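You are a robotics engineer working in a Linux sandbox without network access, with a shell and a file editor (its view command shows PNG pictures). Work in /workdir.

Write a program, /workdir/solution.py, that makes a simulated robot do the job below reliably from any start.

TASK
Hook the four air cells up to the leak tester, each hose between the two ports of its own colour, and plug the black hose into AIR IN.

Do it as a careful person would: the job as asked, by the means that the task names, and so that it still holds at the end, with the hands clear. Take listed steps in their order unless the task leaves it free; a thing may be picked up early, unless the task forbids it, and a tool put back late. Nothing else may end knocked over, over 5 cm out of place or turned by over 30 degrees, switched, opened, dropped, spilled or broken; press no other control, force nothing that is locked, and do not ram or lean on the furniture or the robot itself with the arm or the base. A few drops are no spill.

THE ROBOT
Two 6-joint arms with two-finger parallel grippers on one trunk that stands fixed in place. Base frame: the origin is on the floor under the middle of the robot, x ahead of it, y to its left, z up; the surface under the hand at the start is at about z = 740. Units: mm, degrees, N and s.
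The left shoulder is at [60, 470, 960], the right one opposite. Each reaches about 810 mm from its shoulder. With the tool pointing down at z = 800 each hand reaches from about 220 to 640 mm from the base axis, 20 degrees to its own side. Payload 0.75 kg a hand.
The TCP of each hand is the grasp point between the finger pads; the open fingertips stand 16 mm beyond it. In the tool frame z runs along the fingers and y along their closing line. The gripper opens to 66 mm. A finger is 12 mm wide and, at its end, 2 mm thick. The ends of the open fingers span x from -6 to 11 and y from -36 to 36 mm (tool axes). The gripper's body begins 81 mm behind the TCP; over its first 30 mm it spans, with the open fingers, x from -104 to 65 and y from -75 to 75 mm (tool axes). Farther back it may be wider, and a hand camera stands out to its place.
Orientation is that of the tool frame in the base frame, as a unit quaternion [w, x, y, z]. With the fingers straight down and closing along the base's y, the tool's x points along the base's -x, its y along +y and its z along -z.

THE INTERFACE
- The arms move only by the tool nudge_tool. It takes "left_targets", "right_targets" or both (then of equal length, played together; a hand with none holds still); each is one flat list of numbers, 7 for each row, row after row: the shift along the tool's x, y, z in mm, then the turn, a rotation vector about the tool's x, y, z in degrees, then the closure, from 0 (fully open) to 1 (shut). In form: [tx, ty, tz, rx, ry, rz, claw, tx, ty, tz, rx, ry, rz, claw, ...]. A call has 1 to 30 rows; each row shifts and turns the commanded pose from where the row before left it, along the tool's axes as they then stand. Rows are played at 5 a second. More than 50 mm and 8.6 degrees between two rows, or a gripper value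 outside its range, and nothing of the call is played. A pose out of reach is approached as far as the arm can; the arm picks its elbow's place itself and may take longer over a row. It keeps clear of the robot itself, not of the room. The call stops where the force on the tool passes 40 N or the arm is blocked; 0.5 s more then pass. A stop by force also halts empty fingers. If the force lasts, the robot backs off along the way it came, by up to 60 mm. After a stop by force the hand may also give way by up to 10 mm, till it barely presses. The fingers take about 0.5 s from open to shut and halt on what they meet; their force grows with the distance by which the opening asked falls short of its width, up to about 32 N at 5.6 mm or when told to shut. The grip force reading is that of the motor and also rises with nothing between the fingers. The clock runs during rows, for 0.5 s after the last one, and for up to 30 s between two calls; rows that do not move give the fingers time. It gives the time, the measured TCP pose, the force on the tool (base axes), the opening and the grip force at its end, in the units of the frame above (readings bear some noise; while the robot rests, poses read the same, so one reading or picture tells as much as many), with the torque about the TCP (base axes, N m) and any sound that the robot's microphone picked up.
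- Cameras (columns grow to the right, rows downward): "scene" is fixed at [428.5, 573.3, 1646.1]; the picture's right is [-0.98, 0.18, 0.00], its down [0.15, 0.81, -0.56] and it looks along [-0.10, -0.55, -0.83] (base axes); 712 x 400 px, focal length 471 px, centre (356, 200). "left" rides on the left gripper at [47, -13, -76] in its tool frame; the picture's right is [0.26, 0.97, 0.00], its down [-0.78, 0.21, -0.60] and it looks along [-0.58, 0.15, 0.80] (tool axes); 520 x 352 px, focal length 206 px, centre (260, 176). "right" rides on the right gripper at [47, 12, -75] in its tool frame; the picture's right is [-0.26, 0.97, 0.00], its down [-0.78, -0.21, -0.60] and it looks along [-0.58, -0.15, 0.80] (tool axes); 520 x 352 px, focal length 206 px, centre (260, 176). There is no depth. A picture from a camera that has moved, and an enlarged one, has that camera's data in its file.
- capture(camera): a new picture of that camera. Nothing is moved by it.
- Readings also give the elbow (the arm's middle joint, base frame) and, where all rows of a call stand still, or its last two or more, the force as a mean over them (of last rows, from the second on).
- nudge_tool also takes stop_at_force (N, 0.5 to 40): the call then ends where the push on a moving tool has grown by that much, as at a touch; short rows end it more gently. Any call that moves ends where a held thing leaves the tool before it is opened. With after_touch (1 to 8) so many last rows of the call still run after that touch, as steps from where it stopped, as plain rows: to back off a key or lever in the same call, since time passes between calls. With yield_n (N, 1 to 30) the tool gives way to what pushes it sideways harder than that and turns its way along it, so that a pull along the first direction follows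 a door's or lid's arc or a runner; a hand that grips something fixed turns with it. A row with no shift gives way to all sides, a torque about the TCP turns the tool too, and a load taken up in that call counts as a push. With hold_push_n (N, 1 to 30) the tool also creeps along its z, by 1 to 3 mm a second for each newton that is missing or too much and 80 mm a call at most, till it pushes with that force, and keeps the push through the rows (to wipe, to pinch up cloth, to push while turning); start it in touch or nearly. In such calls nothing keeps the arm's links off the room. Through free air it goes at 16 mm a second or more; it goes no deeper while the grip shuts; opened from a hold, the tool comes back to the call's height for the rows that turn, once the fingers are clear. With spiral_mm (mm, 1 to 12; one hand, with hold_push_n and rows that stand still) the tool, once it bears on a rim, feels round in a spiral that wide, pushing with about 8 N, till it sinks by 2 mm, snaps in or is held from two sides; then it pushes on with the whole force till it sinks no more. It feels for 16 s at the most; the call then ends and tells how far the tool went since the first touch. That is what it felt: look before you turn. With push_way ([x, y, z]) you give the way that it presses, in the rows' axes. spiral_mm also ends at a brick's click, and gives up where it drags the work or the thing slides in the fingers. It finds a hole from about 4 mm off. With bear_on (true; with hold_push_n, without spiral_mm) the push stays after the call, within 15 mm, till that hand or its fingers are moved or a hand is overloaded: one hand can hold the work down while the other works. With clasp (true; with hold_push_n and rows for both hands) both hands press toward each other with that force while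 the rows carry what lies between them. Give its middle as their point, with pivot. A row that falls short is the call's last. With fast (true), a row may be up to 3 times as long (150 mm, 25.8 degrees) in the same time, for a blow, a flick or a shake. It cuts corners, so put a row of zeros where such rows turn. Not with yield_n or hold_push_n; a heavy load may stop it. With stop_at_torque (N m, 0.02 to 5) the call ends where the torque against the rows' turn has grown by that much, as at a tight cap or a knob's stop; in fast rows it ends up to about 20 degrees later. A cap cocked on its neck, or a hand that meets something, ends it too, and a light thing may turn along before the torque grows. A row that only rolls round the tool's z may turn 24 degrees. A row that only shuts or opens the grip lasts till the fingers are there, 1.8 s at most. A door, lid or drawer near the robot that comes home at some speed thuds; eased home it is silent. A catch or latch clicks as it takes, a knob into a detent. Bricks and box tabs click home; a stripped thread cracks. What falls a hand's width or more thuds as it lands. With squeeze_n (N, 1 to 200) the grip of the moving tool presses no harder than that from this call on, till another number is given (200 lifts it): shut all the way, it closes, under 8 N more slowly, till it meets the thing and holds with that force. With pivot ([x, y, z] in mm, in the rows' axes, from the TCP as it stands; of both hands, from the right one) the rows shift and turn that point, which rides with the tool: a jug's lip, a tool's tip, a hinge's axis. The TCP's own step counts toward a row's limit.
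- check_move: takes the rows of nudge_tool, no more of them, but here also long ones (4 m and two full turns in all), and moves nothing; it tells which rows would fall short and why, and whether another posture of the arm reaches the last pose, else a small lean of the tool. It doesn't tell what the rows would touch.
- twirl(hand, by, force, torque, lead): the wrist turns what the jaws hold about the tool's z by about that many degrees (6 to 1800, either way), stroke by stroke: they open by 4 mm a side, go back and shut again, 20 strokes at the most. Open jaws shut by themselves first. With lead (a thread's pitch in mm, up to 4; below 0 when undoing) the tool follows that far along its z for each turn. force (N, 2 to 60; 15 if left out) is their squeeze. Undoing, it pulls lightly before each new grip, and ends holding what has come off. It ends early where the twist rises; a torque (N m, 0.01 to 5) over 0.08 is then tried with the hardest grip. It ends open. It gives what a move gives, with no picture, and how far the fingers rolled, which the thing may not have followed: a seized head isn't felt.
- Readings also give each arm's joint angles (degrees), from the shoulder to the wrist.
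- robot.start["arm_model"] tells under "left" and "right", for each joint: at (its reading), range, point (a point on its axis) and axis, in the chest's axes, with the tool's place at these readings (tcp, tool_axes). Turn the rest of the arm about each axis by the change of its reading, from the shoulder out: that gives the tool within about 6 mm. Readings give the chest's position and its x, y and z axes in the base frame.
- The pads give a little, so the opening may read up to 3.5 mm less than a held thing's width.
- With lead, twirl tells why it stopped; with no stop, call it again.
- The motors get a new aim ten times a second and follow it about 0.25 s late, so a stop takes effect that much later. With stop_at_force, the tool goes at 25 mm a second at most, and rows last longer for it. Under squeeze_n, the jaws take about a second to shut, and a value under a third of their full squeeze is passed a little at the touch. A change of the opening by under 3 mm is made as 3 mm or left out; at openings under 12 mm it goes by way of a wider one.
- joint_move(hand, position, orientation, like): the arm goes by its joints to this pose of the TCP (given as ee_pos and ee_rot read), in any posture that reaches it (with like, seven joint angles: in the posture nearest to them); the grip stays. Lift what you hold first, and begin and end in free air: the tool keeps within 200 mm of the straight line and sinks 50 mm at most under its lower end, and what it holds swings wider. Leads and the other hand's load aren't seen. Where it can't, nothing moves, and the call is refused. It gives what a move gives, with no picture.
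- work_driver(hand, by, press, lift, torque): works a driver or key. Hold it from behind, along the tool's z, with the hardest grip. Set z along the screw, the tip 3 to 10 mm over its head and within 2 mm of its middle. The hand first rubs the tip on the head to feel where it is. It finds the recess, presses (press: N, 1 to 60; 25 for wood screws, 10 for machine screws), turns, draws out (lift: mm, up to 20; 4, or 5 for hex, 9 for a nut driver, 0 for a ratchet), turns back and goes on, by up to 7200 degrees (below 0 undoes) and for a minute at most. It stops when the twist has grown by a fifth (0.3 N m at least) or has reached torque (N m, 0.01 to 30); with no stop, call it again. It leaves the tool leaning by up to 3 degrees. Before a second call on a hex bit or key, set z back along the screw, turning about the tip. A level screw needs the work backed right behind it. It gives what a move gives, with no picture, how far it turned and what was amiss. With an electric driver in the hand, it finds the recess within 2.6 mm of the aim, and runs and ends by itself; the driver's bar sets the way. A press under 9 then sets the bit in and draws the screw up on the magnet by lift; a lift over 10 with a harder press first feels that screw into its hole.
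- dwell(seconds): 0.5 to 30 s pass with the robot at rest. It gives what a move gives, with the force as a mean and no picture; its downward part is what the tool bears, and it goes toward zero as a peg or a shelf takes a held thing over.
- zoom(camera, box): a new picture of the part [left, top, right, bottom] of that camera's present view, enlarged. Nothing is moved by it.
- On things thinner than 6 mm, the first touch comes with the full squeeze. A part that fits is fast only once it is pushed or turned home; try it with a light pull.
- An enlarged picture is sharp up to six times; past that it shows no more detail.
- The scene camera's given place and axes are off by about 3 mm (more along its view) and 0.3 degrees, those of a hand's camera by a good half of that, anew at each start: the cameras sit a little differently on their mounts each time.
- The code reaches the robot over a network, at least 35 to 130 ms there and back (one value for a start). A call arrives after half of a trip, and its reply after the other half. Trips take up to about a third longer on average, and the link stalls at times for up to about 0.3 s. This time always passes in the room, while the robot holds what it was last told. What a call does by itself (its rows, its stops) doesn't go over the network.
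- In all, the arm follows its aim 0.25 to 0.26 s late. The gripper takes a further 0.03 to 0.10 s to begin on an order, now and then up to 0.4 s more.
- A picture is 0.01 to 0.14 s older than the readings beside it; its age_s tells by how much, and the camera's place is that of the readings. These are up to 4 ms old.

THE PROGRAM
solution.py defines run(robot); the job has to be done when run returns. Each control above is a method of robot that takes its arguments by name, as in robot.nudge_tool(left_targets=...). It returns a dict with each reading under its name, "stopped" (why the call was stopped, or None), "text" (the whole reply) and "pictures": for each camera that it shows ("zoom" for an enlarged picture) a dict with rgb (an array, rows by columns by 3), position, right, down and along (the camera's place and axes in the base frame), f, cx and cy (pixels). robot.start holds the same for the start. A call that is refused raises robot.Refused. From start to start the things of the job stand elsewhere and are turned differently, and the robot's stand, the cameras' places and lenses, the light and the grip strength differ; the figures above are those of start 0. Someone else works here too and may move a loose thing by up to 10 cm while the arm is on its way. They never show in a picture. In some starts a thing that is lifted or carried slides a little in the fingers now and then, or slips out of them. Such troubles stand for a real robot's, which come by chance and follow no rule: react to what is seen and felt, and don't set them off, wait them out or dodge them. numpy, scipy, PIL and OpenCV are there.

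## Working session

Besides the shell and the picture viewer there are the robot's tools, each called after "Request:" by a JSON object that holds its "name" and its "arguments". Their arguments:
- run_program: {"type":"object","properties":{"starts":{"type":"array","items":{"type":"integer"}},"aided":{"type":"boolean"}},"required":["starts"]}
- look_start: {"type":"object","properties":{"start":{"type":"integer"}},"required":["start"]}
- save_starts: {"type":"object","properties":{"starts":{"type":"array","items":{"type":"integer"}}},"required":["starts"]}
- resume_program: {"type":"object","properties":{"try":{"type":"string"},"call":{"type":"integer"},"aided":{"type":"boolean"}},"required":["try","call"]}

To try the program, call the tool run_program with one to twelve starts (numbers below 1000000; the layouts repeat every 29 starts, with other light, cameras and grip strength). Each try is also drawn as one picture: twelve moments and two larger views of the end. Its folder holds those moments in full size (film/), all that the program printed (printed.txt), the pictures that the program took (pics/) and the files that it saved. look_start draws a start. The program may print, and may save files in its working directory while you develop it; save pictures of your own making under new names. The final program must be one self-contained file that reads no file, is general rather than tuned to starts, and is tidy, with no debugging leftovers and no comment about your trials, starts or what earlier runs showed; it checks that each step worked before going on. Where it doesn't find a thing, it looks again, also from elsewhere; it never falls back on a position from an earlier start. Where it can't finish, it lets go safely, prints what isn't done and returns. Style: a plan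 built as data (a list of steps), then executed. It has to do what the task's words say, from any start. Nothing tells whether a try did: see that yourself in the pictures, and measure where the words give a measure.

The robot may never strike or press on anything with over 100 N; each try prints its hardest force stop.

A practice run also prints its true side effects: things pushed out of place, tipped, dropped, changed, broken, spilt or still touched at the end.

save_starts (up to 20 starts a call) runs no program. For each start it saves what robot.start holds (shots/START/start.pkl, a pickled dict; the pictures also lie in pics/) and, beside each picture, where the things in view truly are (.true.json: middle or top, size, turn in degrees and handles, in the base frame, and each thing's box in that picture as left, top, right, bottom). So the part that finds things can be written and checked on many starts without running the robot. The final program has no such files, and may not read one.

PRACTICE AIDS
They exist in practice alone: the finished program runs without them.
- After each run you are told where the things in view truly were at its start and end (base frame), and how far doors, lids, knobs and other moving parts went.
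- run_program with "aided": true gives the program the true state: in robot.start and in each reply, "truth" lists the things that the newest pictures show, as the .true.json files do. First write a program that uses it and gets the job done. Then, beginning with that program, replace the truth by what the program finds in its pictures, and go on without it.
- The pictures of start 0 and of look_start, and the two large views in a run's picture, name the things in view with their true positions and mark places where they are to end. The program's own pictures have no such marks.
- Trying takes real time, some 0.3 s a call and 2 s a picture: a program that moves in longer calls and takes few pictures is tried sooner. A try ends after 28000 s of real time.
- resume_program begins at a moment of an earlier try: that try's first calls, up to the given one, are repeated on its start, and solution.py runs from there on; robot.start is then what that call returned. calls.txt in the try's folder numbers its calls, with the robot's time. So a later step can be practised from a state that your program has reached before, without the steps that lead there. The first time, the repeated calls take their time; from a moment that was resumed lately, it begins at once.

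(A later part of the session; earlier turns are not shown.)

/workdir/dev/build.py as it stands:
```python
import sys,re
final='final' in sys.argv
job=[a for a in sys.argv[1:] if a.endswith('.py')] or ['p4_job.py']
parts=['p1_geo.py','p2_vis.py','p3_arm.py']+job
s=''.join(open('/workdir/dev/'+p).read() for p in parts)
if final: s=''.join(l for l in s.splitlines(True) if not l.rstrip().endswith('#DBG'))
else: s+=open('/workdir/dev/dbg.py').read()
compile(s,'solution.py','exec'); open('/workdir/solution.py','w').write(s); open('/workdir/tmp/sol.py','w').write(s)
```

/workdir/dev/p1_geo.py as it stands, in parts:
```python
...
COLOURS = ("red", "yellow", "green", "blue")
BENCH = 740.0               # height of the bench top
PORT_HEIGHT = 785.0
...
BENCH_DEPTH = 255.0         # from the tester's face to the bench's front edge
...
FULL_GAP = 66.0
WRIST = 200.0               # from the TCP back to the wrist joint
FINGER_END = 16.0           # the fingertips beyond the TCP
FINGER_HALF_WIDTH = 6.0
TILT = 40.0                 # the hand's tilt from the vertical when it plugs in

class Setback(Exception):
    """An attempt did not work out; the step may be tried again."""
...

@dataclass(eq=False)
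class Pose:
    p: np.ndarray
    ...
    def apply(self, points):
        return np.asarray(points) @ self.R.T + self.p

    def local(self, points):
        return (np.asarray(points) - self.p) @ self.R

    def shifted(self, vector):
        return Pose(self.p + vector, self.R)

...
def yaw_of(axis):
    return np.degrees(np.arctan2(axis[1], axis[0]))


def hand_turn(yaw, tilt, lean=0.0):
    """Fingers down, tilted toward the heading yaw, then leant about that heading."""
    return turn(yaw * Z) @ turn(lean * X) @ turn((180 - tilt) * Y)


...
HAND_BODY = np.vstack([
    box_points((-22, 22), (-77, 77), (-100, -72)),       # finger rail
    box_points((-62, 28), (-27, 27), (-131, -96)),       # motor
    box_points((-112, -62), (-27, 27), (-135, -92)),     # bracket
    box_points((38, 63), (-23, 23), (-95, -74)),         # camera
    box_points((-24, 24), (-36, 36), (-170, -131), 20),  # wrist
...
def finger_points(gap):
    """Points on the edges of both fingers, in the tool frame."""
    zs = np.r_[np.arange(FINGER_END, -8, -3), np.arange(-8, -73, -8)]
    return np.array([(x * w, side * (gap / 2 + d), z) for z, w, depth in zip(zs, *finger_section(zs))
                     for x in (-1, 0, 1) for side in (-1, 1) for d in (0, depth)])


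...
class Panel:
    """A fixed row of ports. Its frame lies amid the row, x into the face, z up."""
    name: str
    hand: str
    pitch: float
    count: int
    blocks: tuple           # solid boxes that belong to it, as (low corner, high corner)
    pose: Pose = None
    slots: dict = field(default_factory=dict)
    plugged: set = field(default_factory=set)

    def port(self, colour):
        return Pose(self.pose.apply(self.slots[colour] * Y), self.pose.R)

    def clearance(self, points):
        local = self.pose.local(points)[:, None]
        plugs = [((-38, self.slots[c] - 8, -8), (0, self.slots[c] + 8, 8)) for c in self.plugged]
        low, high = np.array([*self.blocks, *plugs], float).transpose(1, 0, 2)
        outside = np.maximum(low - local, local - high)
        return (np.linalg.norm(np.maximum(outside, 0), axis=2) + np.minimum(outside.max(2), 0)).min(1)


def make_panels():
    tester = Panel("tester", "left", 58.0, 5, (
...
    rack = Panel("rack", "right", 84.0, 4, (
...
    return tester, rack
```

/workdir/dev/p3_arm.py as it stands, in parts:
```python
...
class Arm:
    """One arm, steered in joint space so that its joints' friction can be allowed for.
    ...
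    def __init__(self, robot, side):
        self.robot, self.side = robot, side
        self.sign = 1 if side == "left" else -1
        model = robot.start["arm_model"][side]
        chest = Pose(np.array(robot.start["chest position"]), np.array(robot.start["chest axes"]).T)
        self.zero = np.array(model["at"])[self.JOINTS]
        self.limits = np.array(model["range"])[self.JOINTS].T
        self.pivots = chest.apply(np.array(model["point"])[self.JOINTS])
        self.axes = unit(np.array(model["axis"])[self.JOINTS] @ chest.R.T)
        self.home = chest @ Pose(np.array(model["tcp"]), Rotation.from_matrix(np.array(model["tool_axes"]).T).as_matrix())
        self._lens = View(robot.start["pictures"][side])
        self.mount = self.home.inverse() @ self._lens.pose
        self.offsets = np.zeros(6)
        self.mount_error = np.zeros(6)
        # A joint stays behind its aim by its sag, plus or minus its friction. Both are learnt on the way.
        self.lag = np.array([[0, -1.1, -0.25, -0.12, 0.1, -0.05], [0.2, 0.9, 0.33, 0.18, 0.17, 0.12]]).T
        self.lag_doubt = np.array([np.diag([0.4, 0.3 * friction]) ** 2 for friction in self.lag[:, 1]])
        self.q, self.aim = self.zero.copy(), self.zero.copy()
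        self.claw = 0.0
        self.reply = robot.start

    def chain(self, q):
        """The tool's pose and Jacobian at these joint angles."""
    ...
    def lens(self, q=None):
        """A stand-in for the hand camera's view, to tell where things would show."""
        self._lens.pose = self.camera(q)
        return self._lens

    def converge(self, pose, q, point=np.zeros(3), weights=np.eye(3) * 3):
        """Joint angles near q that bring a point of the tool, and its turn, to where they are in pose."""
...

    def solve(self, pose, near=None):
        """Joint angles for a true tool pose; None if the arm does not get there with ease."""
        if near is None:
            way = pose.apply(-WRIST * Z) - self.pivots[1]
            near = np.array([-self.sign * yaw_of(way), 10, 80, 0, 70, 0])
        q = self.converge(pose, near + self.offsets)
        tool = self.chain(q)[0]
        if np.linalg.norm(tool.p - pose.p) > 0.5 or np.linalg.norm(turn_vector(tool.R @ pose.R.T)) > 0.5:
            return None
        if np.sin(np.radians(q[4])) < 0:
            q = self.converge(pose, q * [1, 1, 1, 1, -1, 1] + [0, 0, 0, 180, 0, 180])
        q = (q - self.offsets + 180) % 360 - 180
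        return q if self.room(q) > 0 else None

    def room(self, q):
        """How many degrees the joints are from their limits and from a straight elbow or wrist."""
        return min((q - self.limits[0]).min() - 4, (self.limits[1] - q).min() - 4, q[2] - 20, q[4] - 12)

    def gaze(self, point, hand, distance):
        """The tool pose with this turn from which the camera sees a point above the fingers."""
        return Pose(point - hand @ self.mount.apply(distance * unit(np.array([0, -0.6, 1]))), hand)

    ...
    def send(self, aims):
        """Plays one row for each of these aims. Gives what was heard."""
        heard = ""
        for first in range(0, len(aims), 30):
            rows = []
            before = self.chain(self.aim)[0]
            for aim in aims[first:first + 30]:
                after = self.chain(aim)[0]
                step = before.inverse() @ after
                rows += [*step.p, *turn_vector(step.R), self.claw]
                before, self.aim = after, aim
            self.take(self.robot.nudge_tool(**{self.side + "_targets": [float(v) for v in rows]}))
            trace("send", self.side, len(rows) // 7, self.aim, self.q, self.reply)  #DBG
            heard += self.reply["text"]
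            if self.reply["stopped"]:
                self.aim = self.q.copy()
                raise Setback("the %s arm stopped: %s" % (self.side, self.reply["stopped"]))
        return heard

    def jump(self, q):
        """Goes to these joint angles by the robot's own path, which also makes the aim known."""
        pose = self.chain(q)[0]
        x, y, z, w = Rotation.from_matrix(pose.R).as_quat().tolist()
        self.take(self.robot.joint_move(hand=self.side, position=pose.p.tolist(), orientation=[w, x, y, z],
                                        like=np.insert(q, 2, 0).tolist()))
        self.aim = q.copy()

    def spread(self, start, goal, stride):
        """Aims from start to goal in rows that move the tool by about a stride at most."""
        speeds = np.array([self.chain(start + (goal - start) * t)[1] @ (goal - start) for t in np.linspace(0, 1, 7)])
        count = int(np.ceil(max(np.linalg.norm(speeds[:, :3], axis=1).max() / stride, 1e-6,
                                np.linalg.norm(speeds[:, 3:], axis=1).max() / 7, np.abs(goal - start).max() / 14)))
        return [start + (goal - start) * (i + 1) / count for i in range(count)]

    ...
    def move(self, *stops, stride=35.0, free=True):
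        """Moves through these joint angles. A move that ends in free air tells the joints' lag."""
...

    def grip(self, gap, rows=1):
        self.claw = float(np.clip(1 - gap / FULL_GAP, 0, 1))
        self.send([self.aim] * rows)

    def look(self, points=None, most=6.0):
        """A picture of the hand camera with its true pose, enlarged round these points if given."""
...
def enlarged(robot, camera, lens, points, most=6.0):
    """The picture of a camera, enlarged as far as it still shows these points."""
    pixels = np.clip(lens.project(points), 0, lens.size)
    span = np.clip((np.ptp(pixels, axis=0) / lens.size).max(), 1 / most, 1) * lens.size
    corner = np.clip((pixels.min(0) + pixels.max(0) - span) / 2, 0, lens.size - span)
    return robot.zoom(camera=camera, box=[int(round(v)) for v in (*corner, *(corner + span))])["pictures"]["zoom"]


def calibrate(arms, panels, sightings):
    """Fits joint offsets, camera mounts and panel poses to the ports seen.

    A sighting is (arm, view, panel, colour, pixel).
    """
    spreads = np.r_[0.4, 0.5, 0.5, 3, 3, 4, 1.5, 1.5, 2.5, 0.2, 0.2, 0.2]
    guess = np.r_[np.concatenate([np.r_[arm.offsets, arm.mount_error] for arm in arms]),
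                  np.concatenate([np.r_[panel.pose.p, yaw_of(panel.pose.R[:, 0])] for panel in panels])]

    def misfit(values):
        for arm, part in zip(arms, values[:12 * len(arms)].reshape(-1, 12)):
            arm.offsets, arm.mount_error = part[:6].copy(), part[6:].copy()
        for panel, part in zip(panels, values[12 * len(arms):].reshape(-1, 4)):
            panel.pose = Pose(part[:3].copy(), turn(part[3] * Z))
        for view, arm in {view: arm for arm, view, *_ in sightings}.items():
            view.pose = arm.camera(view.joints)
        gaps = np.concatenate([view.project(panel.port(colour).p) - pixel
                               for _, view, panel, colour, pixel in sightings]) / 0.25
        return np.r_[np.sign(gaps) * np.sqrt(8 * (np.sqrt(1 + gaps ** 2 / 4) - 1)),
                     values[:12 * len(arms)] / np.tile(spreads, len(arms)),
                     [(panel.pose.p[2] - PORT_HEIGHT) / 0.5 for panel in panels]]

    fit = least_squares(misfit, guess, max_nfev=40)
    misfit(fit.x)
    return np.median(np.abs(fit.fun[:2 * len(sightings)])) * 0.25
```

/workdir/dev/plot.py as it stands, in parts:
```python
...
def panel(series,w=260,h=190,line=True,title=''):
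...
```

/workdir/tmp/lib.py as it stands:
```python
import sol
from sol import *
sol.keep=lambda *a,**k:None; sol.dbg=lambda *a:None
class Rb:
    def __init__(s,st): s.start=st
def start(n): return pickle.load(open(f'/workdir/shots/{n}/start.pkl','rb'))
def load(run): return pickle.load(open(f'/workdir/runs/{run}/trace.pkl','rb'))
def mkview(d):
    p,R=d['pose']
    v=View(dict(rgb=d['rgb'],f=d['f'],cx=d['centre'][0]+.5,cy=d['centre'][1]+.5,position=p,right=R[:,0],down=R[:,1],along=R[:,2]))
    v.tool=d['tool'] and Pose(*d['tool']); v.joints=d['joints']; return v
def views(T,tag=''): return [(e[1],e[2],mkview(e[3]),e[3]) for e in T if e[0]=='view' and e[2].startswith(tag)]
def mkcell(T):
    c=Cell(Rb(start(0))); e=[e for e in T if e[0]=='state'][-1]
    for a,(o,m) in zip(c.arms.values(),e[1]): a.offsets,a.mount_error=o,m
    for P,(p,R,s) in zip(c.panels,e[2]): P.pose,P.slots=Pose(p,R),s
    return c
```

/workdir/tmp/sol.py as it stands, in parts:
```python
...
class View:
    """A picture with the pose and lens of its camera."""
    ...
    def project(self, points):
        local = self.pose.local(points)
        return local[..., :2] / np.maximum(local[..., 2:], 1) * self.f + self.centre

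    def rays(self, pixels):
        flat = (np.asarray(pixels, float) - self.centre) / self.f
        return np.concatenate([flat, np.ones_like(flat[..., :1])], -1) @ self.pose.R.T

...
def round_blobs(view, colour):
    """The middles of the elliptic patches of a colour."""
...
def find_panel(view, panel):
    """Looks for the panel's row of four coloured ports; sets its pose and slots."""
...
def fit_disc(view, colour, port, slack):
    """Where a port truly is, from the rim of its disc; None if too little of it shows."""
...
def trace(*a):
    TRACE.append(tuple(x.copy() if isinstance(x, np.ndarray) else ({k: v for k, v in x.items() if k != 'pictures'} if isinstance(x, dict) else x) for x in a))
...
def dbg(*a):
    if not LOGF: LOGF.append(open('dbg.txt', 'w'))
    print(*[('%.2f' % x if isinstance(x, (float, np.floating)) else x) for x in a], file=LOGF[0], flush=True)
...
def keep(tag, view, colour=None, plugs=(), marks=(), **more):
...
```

```bash
cd /workdir && cat > tmp/t13.py <<'E'
from lib import *
import re
T=[e for e in load('013_start20') if e[0]=='check']
seen=set()
for e in T:
    k=re.sub(r'[-\d.]+','#',e[-1])
    if k not in seen: seen.add(k); print(repr(e[-1][:500]))
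for i in range(0,len(T),5):
    print(T[i][1:5],T[i][6],[ (re.findall(r'short by ([\d.]+) mm',e[-1]) or ['ok'])[-1] for e in T[i:i+5]])
E
cd tmp; python3 t13.py
```

```text
"left hand would fall short: row 1, 2, 3, 4 (row 1: the arm would meet the robot's body; short by 10.0 mm and 1.0 degrees; no clear posture reaches the last pose from here)"
"left hand would fall short: row 2, 3, 4 (row 2: the arm would meet the robot's body; short by 38.0 mm and 0.0 degrees; no clear posture reaches the last pose from here; it does with the tool turned by [0.0, 23.0, 19.0] degrees about the base axes)"
"left hand would fall short: row 3, 4 (row 3: the arm would meet the robot's body; short by 13.0 mm and 0.0 degrees; no clear posture reaches the last pose from here; it does with the tool turned by [-11.0, 8.0, 7.0] degrees about the base axes)"
'left hand would fall short: row 1 (row 1: the arm would meet the other arm; short by 16.0 mm and 2.0 degrees; another posture of the arm reaches the last pose)'
'every row is in reach'
"left hand would fall short: row 4 (row 4: the arm would meet the robot's body; short by 21.0 mm and 0.0 degrees; no clear posture reaches the last pose from here; it does with the tool turned by [-11.0, 10.0, 4.0] degrees about the base axes)"
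"left hand would fall short: row 2, 3, 4 (row 2: the arm would meet the robot's body; short by 50.0 mm and 0.0 degrees; no clear posture reaches the last pose from here)"
"left hand would fall short: row 4 (row 4: the arm would meet the robot's body; short by 11.0 mm and 0.0 degrees; another posture of the arm reaches the last pose)"
"right hand would fall short: row 1, 2, 3, 4 (row 1: the arm would meet the robot's body; short by 5.0 mm and 1.0 degrees; no clear posture reaches the last pose from here)"
"right hand would fall short: row 2, 3, 4 (row 2: the arm would meet the robot's body; short by 39.0 mm and 0.0 degrees; no clear posture reaches the last pose from here; it does with the tool turned by [0.0, 23.0, -19.0] degrees about the base axes)"
"right hand would fall short: row 3, 4 (row 3: the arm would meet the robot's body; short by 14.0 mm and 0.0 degrees; no clear posture reaches the last pose from here; it does with the tool turned by [0.0, 11.0, -10.0] degrees about the base axes)"
"right hand would fall short: row 1, 2, 3, 4 (row 1: the arm would meet the robot's body; short by 30.0 mm and 2.0 degrees; no clear posture reaches the last pose from here; it does with the tool turned by [0.0, 23.0, -19.0] degrees about the base axes)"
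"right hand would fall short: row 4 (row 4: the arm would meet the robot's body; short by 21.0 mm and 0.0 degrees; no clear posture reaches the last pose from here; it does with the tool turned by [0.0, 14.0, -5.0] degrees about the base axes)"
"right hand would fall short: row 2, 3, 4 (row 2: the arm would meet the robot's body; short by 50.0 mm and 0.0 degrees; no clear posture reaches the last pose from here)"
('left', 90, 40, 0) 100 ['10.0', '38.0', '13.0', '16.0', '10.0']
('left', 90, 40, 0) 220 ['5.0', '39.0', '14.0', 'ok', 'ok']
('left', 90, 40, 0) 320 ['5.0', '39.0', '14.0', 'ok', 'ok']
('left', 90, 20, 0) 100 ['10.0', '33.0', '21.0', 'ok', 'ok']
('left', 90, 20, 0) 220 ['5.0', '35.0', '21.0', 'ok', 'ok']
('left', 90, 20, 0) 320 ['5.0', '35.0', '21.0', 'ok', 'ok']
('left', 90, 0, 0) 100 ['50.0', '26.0', '10.0', 'ok', 'ok']
('left', 90, 0, 0) 220 ['50.0', '26.0', '10.0', 'ok', 'ok']
('left', 90, 0, 0) 320 ['50.0', '26.0', '10.0', 'ok', 'ok']
('left', 90, 0, 20) 100 ['39.0', '11.0', 'ok', 'ok', 'ok']
('left', 90, 0, 20) 220 ['37.0', '20.0', 'ok', 'ok', 'ok']
('left', 90, 0, 20) 320 ['39.0', '19.0', 'ok', 'ok', 'ok']
('left', 60, 40, 0) 100 ['6.0', '38.0', '21.0', '13.0', 'ok']
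('left', 60, 40, 0) 220 ['5.0', '39.0', '22.0', '15.0', 'ok']
('left', 60, 40, 0) 320 ['5.0', '39.0', '22.0', '14.0', 'ok']
('right', 90, 40, 0) -330 ['5.0', '39.0', '14.0', 'ok', 'ok']
('right', 90, 40, 0) -450 ['24.0', '42.0', '13.0', 'ok', 'ok']
('right', 90, 40, 0) -570 ['64.0', '30.0', '32.0', 'ok', 'ok']
('right', 90, 20, 0) -330 ['6.0', '35.0', '21.0', 'ok', 'ok']
('right', 90, 20, 0) -450 ['27.0', '41.0', '23.0', 'ok', 'ok']
('right', 90, 20, 0) -570 ['61.0', '35.0', '11.0', 'ok', 'ok']
('right', 90, 0, 0) -330 ['50.0', '26.0', '10.0', 'ok', 'ok']
('right', 90, 0, 0) -450 ['28.0', '41.0', '22.0', 'ok', 'ok']
('right', 90, 0, 0) -570 ['53.0', '28.0', '10.0', 'ok', 'ok']
```

```bash
cd /workdir
python3 - <<'E'
p='/workdir/dev/build.py'; s=open(p).read()
s=s.replace("or ['p4_job.py']","or ['p4_job.py','p5_plug.py','p6_plan.py']"); open(p,'w').write(s)
p='/workdir/dev/p1_geo.py'; s=open(p).read()
a=s.index("@dataclass(eq=False)\nclass Panel")
s=s[:a]+'''def box_distance(points, boxes):
    """How far each point is from the nearest box; negative inside one."""
    low, high = np.array(boxes, float).transpose(1, 0, 2)
    outside = np.maximum(low - points[:, None], points[:, None] - high)
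    return (np.linalg.norm(np.maximum(outside, 0), axis=2) + np.minimum(outside.max(2), 0)).min(1)


def around(point, radius):
    return point + radius * np.vstack([np.eye(3), -np.eye(3)])


'''+s[a:]
a=s.index("    def clearance(self, points)"); b=s.index("def make_panels")
s=s[:a]+'''    def clearance(self, points):
        plugs = [((-38, self.slots[c] - 8, -8), (0, self.slots[c] + 8, 8)) for c in self.plugged]
        return box_distance(self.pose.local(points), [*self.blocks, *plugs])


'''+s[b:]
s=s.replace("TILT = 40.0 ","STAND = ((-500, -900, 0), (176, 900, 866))      # the robot's own body\nTILT = 40.0 ")
open(p,'w').write(s)
p='/workdir/dev/p3_arm.py'; s=open(p).read()
s=s.replace('''            if self.reply["stopped"]:
                self.aim = self.q.copy()
                raise Setback("the %s arm stopped: %s" % (self.side, self.reply["stopped"]))
''','''            if self.reply["stopped"] or "out of reach" in self.reply["text"]:
                self.aim, self.astray = self.q.copy(), True
                dbg("STOP", self.reply["stopped"], [t for t in self.reply["text"].splitlines() if "reach" in t])  #DBG
                raise Setback("the %s arm was held up" % self.side)
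''')
s=s.replace("        self.aim = q.copy()\n","        self.aim, self.astray = q.copy(), False\n")
s=s.replace("        self.claw = 0.0\n","        self.astray = True          # whether the robot's aim may differ from this one\n        self.claw = 0.0\n")
s=s.replace('''    def grip(self, gap, rows=1):
        self.claw = float(np.clip(1 - gap / FULL_GAP, 0, 1))
        self.send([self.aim] * rows)
''','''    def ask_gap(self, gap):
        """Sets the opening for the rows that follow."""
        self.claw = float(np.clip(1 - gap / FULL_GAP, 0, 1))

    def grip(self, gap):
        self.ask_gap(gap)
        self.send([self.aim])

    def slide(self, *poses, stride=15.0, free=True):
        """Moves through these tool poses, which lie close by."""
        return self.move(*[self.near(pose) for pose in poses], stride=stride, free=free)
''')
s=s.replace('''    def room(self''','''    def near(self, pose, q=None):
        """Joint angles for a true tool pose that lies close to the present one, or to that of q."""
        q = self.converge(pose, (self.q if q is None else q) + self.offsets) - self.offsets
        return np.clip(q, self.limits[0] + 2, self.limits[1] - 2)

    def room(self''')
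s=s.replace('''    def solve(self, pose, near=None):
        """Joint angles for a true tool pose; None if the arm does not get there with ease."""
        if near is None:
            way = pose.apply(-WRIST * Z) - self.pivots[1]
            near = np.array([-self.sign * yaw_of(way), 10, 80, 0, 70, 0])
        q = self.converge(pose, near + self.offsets)
''','''    def solve(self, pose):
        """Joint angles for a true tool pose; None if the arm does not get there with ease."""
        way = pose.apply(-WRIST * Z) - self.pivots[1]
        if np.linalg.norm(way) > ARM_LENGTH:
            return None
        q = self.converge(pose, np.array([-self.sign * yaw_of(way), 10, 80, 0, 70, 0]))
''')
open(p,'w').write(s)
p='/workdir/dev/p1_geo.py'; s=open(p).read()
s=s.replace("WRIST = 200.0 ","ARM_LENGTH = 610.0          # from the shoulder to the wrist joint\nWRIST = 200.0 "); open(p,'w').write(s)
E
cat > dev/p4_job.py <<'E'


# ---------------------------------------------------------------- the cell

class Cell:
    """The two arms and the two panels: where they are and how to move among them."""
    TRAVEL_HEIGHT = 845.0

    def __init__(self, robot):
        self.robot = robot
        self.arms = {side: Arm(robot, side) for side in ("left", "right")}
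        self.panels = make_panels()
        self.tester, self.rack = self.panels
        self.scene = View(robot.start["pictures"]["scene"])
        self.sightings = []

    def arms_for(self, panel):
        return sorted(self.arms.values(), key=lambda arm: arm.side != panel.hand)

    def clearance(self, tool, gap=30):
        """How far the hand at this pose is from the panels and the stand, and its body from the bench."""
        body = tool.apply(HAND_BODY)
        points = np.vstack([body, tool.apply(finger_points(gap))])
        return min(body[:, 2].min() - BENCH - 15, box_distance(points, [STAND]).min(),
                   *[panel.clearance(points).min() for panel in self.panels if panel.pose])

    def raised(self, arm, q):
        """Joint angles for the same hand turn, high enough to travel and well clear of things."""
        tool = arm.tool(q)
        rise = max(0.0, self.TRAVEL_HEIGHT - tool.p[2])
        poses = [tool.shifted((rise + up) * Z + ahead * X) for up in (0, 40) for ahead in (0, -20, 20, -40, 40, -65)]
        return arm.near(max(poses, key=lambda pose: min(30, self.clearance(pose))), q)

    def travel(self, arm, goal):
        """Moves up, across and down to the goal by a way that is clear."""
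        if not self.parked(arm, goal):
            self.park(*[other for other in self.arms.values() if other is not arm])
        start, end = self.raised(arm, arm.q), self.raised(arm, goal)
        hubs = [arm.solve(Pose(np.array([300, arm.sign * y, z]), hand_turn(0, 10))) for y, z in ((150, 930), (300, 930), (200, 1030))]
        for way in [[start, end]] + [[start, hub, end] for hub in hubs]:
            tools = [arm.tool(q) for a, b in zip(way, way[1:]) for q in arm.spread(a, b, 25)]
            if all(self.clearance(tool) > 12 and tool.p[2] > self.TRAVEL_HEIGHT - 35 for tool in tools):
                return arm.move(*way, goal)
        raise Setback("no clear way for the %s arm" % arm.side)

    def parked(self, arm, q):
        return np.abs(arm.rest - q).max() < 8

    def park(self, *arms):
        for arm in arms:
            if not self.parked(arm, arm.q):
                self.travel(arm, arm.rest)
            if arm.astray:
                arm.jump(arm.rest)

    def look_from_above(self, arms, point, yaw, radius):
        """A picture of a place on the bench from the first of these hands that gets there."""
        for arm, turned, tilt, lean, distance in itertools.product(
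                arms, (0, -0.5, -1), (15, 0, -15), (0, 20, -20), (200, 260)):
            pose = arm.gaze(point, hand_turn(yaw * (1 + turned), tilt, lean), distance)
            goal = arm.solve(pose) if self.clearance(pose) > 25 else None
            if goal is not None and abs(goal[3]) < 110:
                self.travel(arm, goal)
                return arm.look(around(point, radius))
        raise Setback("no hand gets near enough to look")

    def overview(self, panel):
        """The scene camera's picture of the bench before a panel."""
        self.park(*self.arms.values())
        corners = panel.pose.apply([(x, y, BENCH - PORT_HEIGHT) for x in (-BENCH_DEPTH - 20, 20) for y in panel.reach])
        return View(enlarged(self.robot, "scene", self.scene, corners))

    def on_bench(self, points):
        """Whether points lie on the free part of the bench before the panels."""
        x, y, _ = self.tester.pose.local(points).T
        clear = np.minimum(*[panel.clearance(points) for panel in self.panels])
        return (x > -BENCH_DEPTH - 18) & (x < 80) & (np.abs(y + 220) < 620) & (clear > -8)

    def survey(self, panel):
        """Finds a panel and calibrates its arm on the ports."""
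        arm = self.arms[panel.hand]
        self.park(*self.arms.values())
        middle = 100 if panel is self.tester else self.tester.pose.p[1] - 350
        for x, y, tilt in ((310, 0, 42), (360, 0, 42), (330, 70, 48), (330, -70, 48), (260, 0, 35)):
            self.travel(arm, arm.solve(Pose(np.array([x, middle + y, 970]), hand_turn(0, tilt, 10 * arm.sign))))
            view = arm.look()
            keep("survey", view)  #DBG
            if find_panel(view, panel):
                break
        else:
            raise Setback("the %s's ports were not found" % panel.name)
        self.sight(arm, view, panel)
        stations = self.stations(arm, panel)
        while stations:
            self.travel(arm, stations.pop(np.linalg.norm(np.array(stations) - arm.q, axis=1).argmin()))
            self.sight(arm, arm.look(), panel)

    def stations(self, arm, panel):
        """Five postures, as unlike as may be, from which the hand camera sees the ports."""
        options = []
        for yaw, tilt, lean, distance in itertools.product((-35, -12, 12, 35), (10, 30, 50), (-30, 0, 30), (170, 260)):
            pose = arm.gaze(panel.pose.p, hand_turn(yaw, tilt, lean), distance)
            q = arm.solve(pose)
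            if q is not None and pose.p[2] > 830 and abs(q[3]) < 110 and self.clearance(pose, FULL_GAP) > 45:
                pixels = arm.lens(q).project([panel.port(colour).p for colour in COLOURS])
                if ((pixels > 18) & (pixels < [500, 100])).all(1).sum() >= 3:
                    options.append(q)
        chosen = [arm.q]
        for _ in range(min(5, len(options))):
            chosen.append(max(options, key=lambda q: np.linalg.norm(np.array(chosen) - q, axis=1).min()))
        return chosen[1:]

    def sight(self, arm, view, panel):
        """Adds the ports that a picture shows to the calibration."""
        marks = []  #DBG
        for colour in COLOURS:
            port = panel.port(colour)
            expected = view.project(port.p)
            blob = min(round_blobs(view, colour), key=lambda b: np.linalg.norm(b - expected), default=None)
            if blob is not None and np.linalg.norm(blob - expected) < 60:
                guess = view.pose.p + view.rays(blob) * view.pose.local(port.p)[2]
                disc = fit_disc(view, colour, Pose(guess, port.R), 3)
                if disc:
                    self.sightings.append((arm, view, panel, colour, view.project(disc.p)))
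                    marks.append(disc.p)  #DBG
        keep("cal", view, marks=marks)  #DBG
        if self.sightings:
            calibrate(list(self.arms.values()), [p for p in self.panels if p.pose], self.sightings)
        dbg("cal", arm.side, len(marks), arm.offsets, arm.mount_error[:3], panel.pose.p, yaw_of(panel.pose.R[:, 0]))  #DBG
        trace("state", [(a.offsets, a.mount_error) for a in self.arms.values()], [(p.pose.p, p.pose.R, p.slots) for p in self.panels if p.pose])  #DBG
E
python3 - <<'E'
p='/workdir/dev/p3_arm.py'; s=open(p).read()
s=s.replace("        self.reply = robot.start\n","        self.reply = robot.start\n        self.rest = self.solve(Pose(np.array([110, self.sign * 190, 1100]), hand_turn(-60 * self.sign, 0)))\n")
s=s.replace('''    fit = least_squares(misfit, guess, max_nfev=40)
    misfit(fit.x)
    return np.median(np.abs(fit.fun[:2 * len(sightings)])) * 0.25
''','''    misfit(least_squares(misfit, guess, max_nfev=40).x)
''')
open(p,'w').write(s)
p='/workdir/dev/p1_geo.py'; s=open(p).read()
s=s.replace("    count: int\n","    count: int\n    reach: tuple            # the stretch of bench along it where its plugs are first looked for\n")
s=s.replace('58.0, 5, (','58.0, 5, (-190, 260), (').replace('84.0, 4, (','84.0, 4, (-400, 170), (')
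open(p,'w').write(s)
p='/workdir/dev/p4_job.py'; s=open(p).read()
s=s.replace('''            if not self.parked(arm, arm.q):
                self.travel(arm, arm.rest)
''','''            if not self.parked(arm, arm.q):
                self.travel(arm, arm.rest)
''')
open(p,'w').write(s)
E
python3 - <<'E'
import json
for i,t in ((0,(465,57)),(8,(510,148)),(14,(560,149)),(20,(462,204)),(25,(460,155)),(26,(565,49))):
    T=json.load(open(f'/workdir/shots/{i}/pics/000_scene.true.json'))['things']
    print(i,t,[x['corners'] for x in T if x['name']=='black hose'])
E
```

```text
0 (465, 57) [[[454.0, 300.0, 760.0], [454.0, 300.0, 760.0], [264.0, 329.0, 742.0], [253.0, 298.0, 742.0]]]
8 (510, 148) [[[326.0, 326.0, 742.0], [454.0, 310.0, 748.0], [504.0, 400.0, 760.0], [335.0, 374.0, 742.0]]]
14 (560, 149) [[[373.0, 327.0, 742.0], [499.0, 307.0, 748.0], [554.0, 400.0, 760.0], [385.0, 375.0, 742.0]]]
20 (462, 204) [[[391.0, 381.0, 748.0], [454.0, 450.0, 760.0], [278.0, 443.0, 742.0], [265.0, 400.0, 742.0]]]
25 (460, 155) [[[391.0, 326.0, 748.0], [454.0, 400.0, 760.0], [278.0, 391.0, 742.0], [266.0, 348.0, 742.0]]]
26 (565, 49) [[[362.0, 228.0, 742.0], [554.0, 300.0, 760.0], [554.0, 300.0, 760.0], [355.0, 275.0, 742.0]]]
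```

```bash
cd /workdir && ls dev tmp runs && cat dev/build.py && cat dev/p1_geo.py
```

```text
dev:
build.py
dbg.py
empty.py
exp2.py
exp3.py
exp4.py
kin.py
p1_geo.py
p2_vis.py
p3_arm.py
p4_job.py
plot.py
vis0.py
x1.py
x2.py

runs:
002_start1
004_start0
005_start0
006_start0
006_start14
006_start6
006_start8
007_start0
007_start14
007_start8
008_start8
009_start0
009_start15
009_start26
010_start20
010_start25
011_start14
012_start20
012_start8
013_start20

tmp:
a.png
an1.py
an2.py
an2b.py
an3.py
an4.py
an5.py
an6.py
an7.py
an8.py
an9.py
cal.pkl
fake.py
g_1.png
g_10.png
g_11.png
g_12.png
g_13.png
g_2.png
g_3.png
g_4.png
g_5.png
g_6.png
g_7.png
g_8.png
g_9.png
hands.png
lib.py
log.pkl
m.py
mont.py
mont2.py
scenes0.png
scenes1.png
scenes2.png
scenes3.png
scenes4.png
sol.py
sv_left.png
sv_right.png
t1.py
t10.py
t11.py
t12.py
t13.py
t2.py
t3.py
t4.py
t5.py
t6.py
t7.py
t8.py
t9.py
v1.py
import sys,re
final='final' in sys.argv
job=[a for a in sys.argv[1:] if a.endswith('.py')] or ['p4_job.py','p5_plug.py','p6_plan.py']
parts=['p1_geo.py','p2_vis.py','p3_arm.py']+job
s=''.join(open('/workdir/dev/'+p).read() for p in parts)
if final: s=''.join(l for l in s.splitlines(True) if not l.rstrip().endswith('#DBG'))
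else: s+=open('/workdir/dev/dbg.py').read()
compile(s,'solution.py','exec'); open('/workdir/solution.py','w').write(s); open('/workdir/tmp/sol.py','w').write(s)
"""Hooks four air cells up to a leak tester and plugs the air supply in.

The arms are first calibrated against the rows of ports. Each plug is then
found with the scene camera, measured with the hand camera, picked up with the
hand tilted forward, measured again in the fingers and pushed into its port.
Lengths are in mm, angles in degrees, forces in N.
"""
import functools
import itertools
from dataclasses import dataclass, field

import cv2
import numpy as np
from scipy.optimize import least_squares
from scipy.spatial import cKDTree
from scipy.spatial.transform import Rotation

X, Y, Z = np.eye(3)
COLOURS = ("red", "yellow", "green", "blue")
BENCH = 740.0               # height of the bench top
PORT_HEIGHT = 785.0
DISC_RADIUS = 13.5          # the coloured ring round a port
BENCH_DEPTH = 255.0         # from the tester's face to the bench's front edge

# A plug's frame lies in the middle of its body, x toward the nipple.
PLUG_RADIUS = 8.0
PLUG_FACE = 13.0
PLUG_TIP = 26.3
PLUG_TAIL = -23.0
HOSE_RADIUS = 3.0
PLUG_PROFILE = ((13, 8), (-13, 8), (-17, 4.5), (-23, 4), (13, 3), (24, 3), (25.5, 2.2), (26.3, 0.9))

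FULL_GAP = 66.0
ARM_LENGTH = 610.0          # from the shoulder to the wrist joint
WRIST = 200.0               # from the TCP back to the wrist joint
FINGER_END = 16.0           # the fingertips beyond the TCP
FINGER_HALF_WIDTH = 6.0
STAND = ((-500, -900, 0), (176, 900, 866))      # the robot's own body
TILT = 40.0                 # the hand's tilt from the vertical when it plugs in


class Setback(Exception):
    """An attempt did not work out; the step may be tried again."""


# ---------------------------------------------------------------- geometry

def unit(v):
    return v / np.linalg.norm(v, axis=-1, keepdims=True)


def turn(vector):
    """The rotation matrix of a rotation vector in degrees."""
    return cv2.Rodrigues(np.radians(np.asarray(vector, float)))[0]


def turn_vector(matrix):
    return Rotation.from_matrix(matrix).as_rotvec(degrees=True)


def angle_between(a, b):
    return np.degrees(np.arccos(np.clip(unit(a) @ unit(b), -1, 1)))


@dataclass(eq=False)
class Pose:
    p: np.ndarray
    R: np.ndarray

    def __matmul__(self, other):
        return Pose(self.p + self.R @ other.p, self.R @ other.R)

    def inverse(self):
        return Pose(-self.p @ self.R, self.R.T)

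    def apply(self, points):
        return np.asarray(points) @ self.R.T + self.p

    def local(self, points):
        return (np.asarray(points) - self.p) @ self.R

    def shifted(self, vector):
        return Pose(self.p + vector, self.R)

    def varied(self, six):
        """Shifted and turned along its own axes."""
        return self @ Pose(np.asarray(six[:3], float), turn(six[3:]))


def level_frame(point, axis):
    """A frame with x along the axis and y level."""
    axis = unit(axis)
    side = unit(np.cross(Z, axis) + 1e-9 * Y)
    return Pose(np.asarray(point, float), np.column_stack([axis, side, np.cross(axis, side)]))


def heading(yaw):
    return turn(yaw * Z) @ X


def yaw_of(axis):
    return np.degrees(np.arctan2(axis[1], axis[0]))


def hand_turn(yaw, tilt, lean=0.0):
    """Fingers down, tilted toward the heading yaw, then leant about that heading."""
    return turn(yaw * Z) @ turn(lean * X) @ turn((180 - tilt) * Y)


def box_points(xs, ys, zs, pitch=14.0):
    """Points spread over the surface of a box."""
    axes = [np.linspace(a, b, int(np.ceil((b - a) / pitch)) + 1) for a, b in (xs, ys, zs)]
    grid = np.array(list(itertools.product(*axes)))
    return grid[((grid == grid.min(0)) | (grid == grid.max(0))).any(1)]


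HAND_BODY = np.vstack([
    box_points((-22, 22), (-77, 77), (-100, -72)),       # finger rail
    box_points((-62, 28), (-27, 27), (-131, -96)),       # motor
    box_points((-112, -62), (-27, 27), (-135, -92)),     # bracket
    box_points((38, 63), (-23, 23), (-95, -74)),         # camera
    box_points((-24, 24), (-36, 36), (-170, -131), 20),  # wrist
    box_points((-40, 40), (-40, 40), (-240, -170), 27)])


def finger_section(z):
    """Half the width and the thickness of a finger at this place along the tool."""
    return (np.interp(-z, [-FINGER_END, 47, 58], [FINGER_HALF_WIDTH, 27, 20]),
            np.interp(-z, [-FINGER_END, 45], [2, 21]))


@functools.lru_cache
def finger_points(gap):
    """Points on the edges of both fingers, in the tool frame."""
    zs = np.r_[np.arange(FINGER_END, -8, -3), np.arange(-8, -73, -8)]
    return np.array([(x * w, side * (gap / 2 + d), z) for z, w, depth in zip(zs, *finger_section(zs))
                     for x in (-1, 0, 1) for side in (-1, 1) for d in (0, depth)])


def box_distance(points, boxes):
    """How far each point is from the nearest box; negative inside one."""
    low, high = np.array(boxes, float).transpose(1, 0, 2)
    outside = np.maximum(low - points[:, None], points[:, None] - high)
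    return (np.linalg.norm(np.maximum(outside, 0), axis=2) + np.minimum(outside.max(2), 0)).min(1)


def around(point, radius):
    return point + radius * np.vstack([np.eye(3), -np.eye(3)])


@dataclass(eq=False)
class Panel:
    """A fixed row of ports. Its frame lies amid the row, x into the face, z up."""
    name: str
    hand: str
    pitch: float
    count: int
    reach: tuple            # the stretch of bench along it where its plugs are first looked for
    blocks: tuple           # solid boxes that belong to it, as (low corner, high corner)
    pose: Pose = None
    slots: dict = field(default_factory=dict)
    plugged: set = field(default_factory=set)

    def port(self, colour):
        return Pose(self.pose.apply(self.slots[colour] * Y), self.pose.R)

    def clearance(self, points):
        plugs = [((-38, self.slots[c] - 8, -8), (0, self.slots[c] + 8, 8)) for c in self.plugged]
        return box_distance(self.pose.local(points), [*self.blocks, *plugs])


def make_panels():
    tester = Panel("tester", "left", 58.0, 5, (-190, 260), (
        ((0, -147, -99), (135, 147, 95)),       # case
        ((-5, -140, 25), (0, 140, 72)),          # gauges
        ((-5, 218, -99), (75, 285, 70))))        # pressure regulator
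    rack = Panel("rack", "right", 84.0, 4, (-400, 170), (
        ((0, -167, -99), (70, 167, 20)),         # manifold
        ((28, -175, 20), (70, 175, 210))))       # cells and their plate
    return tester, rack
```

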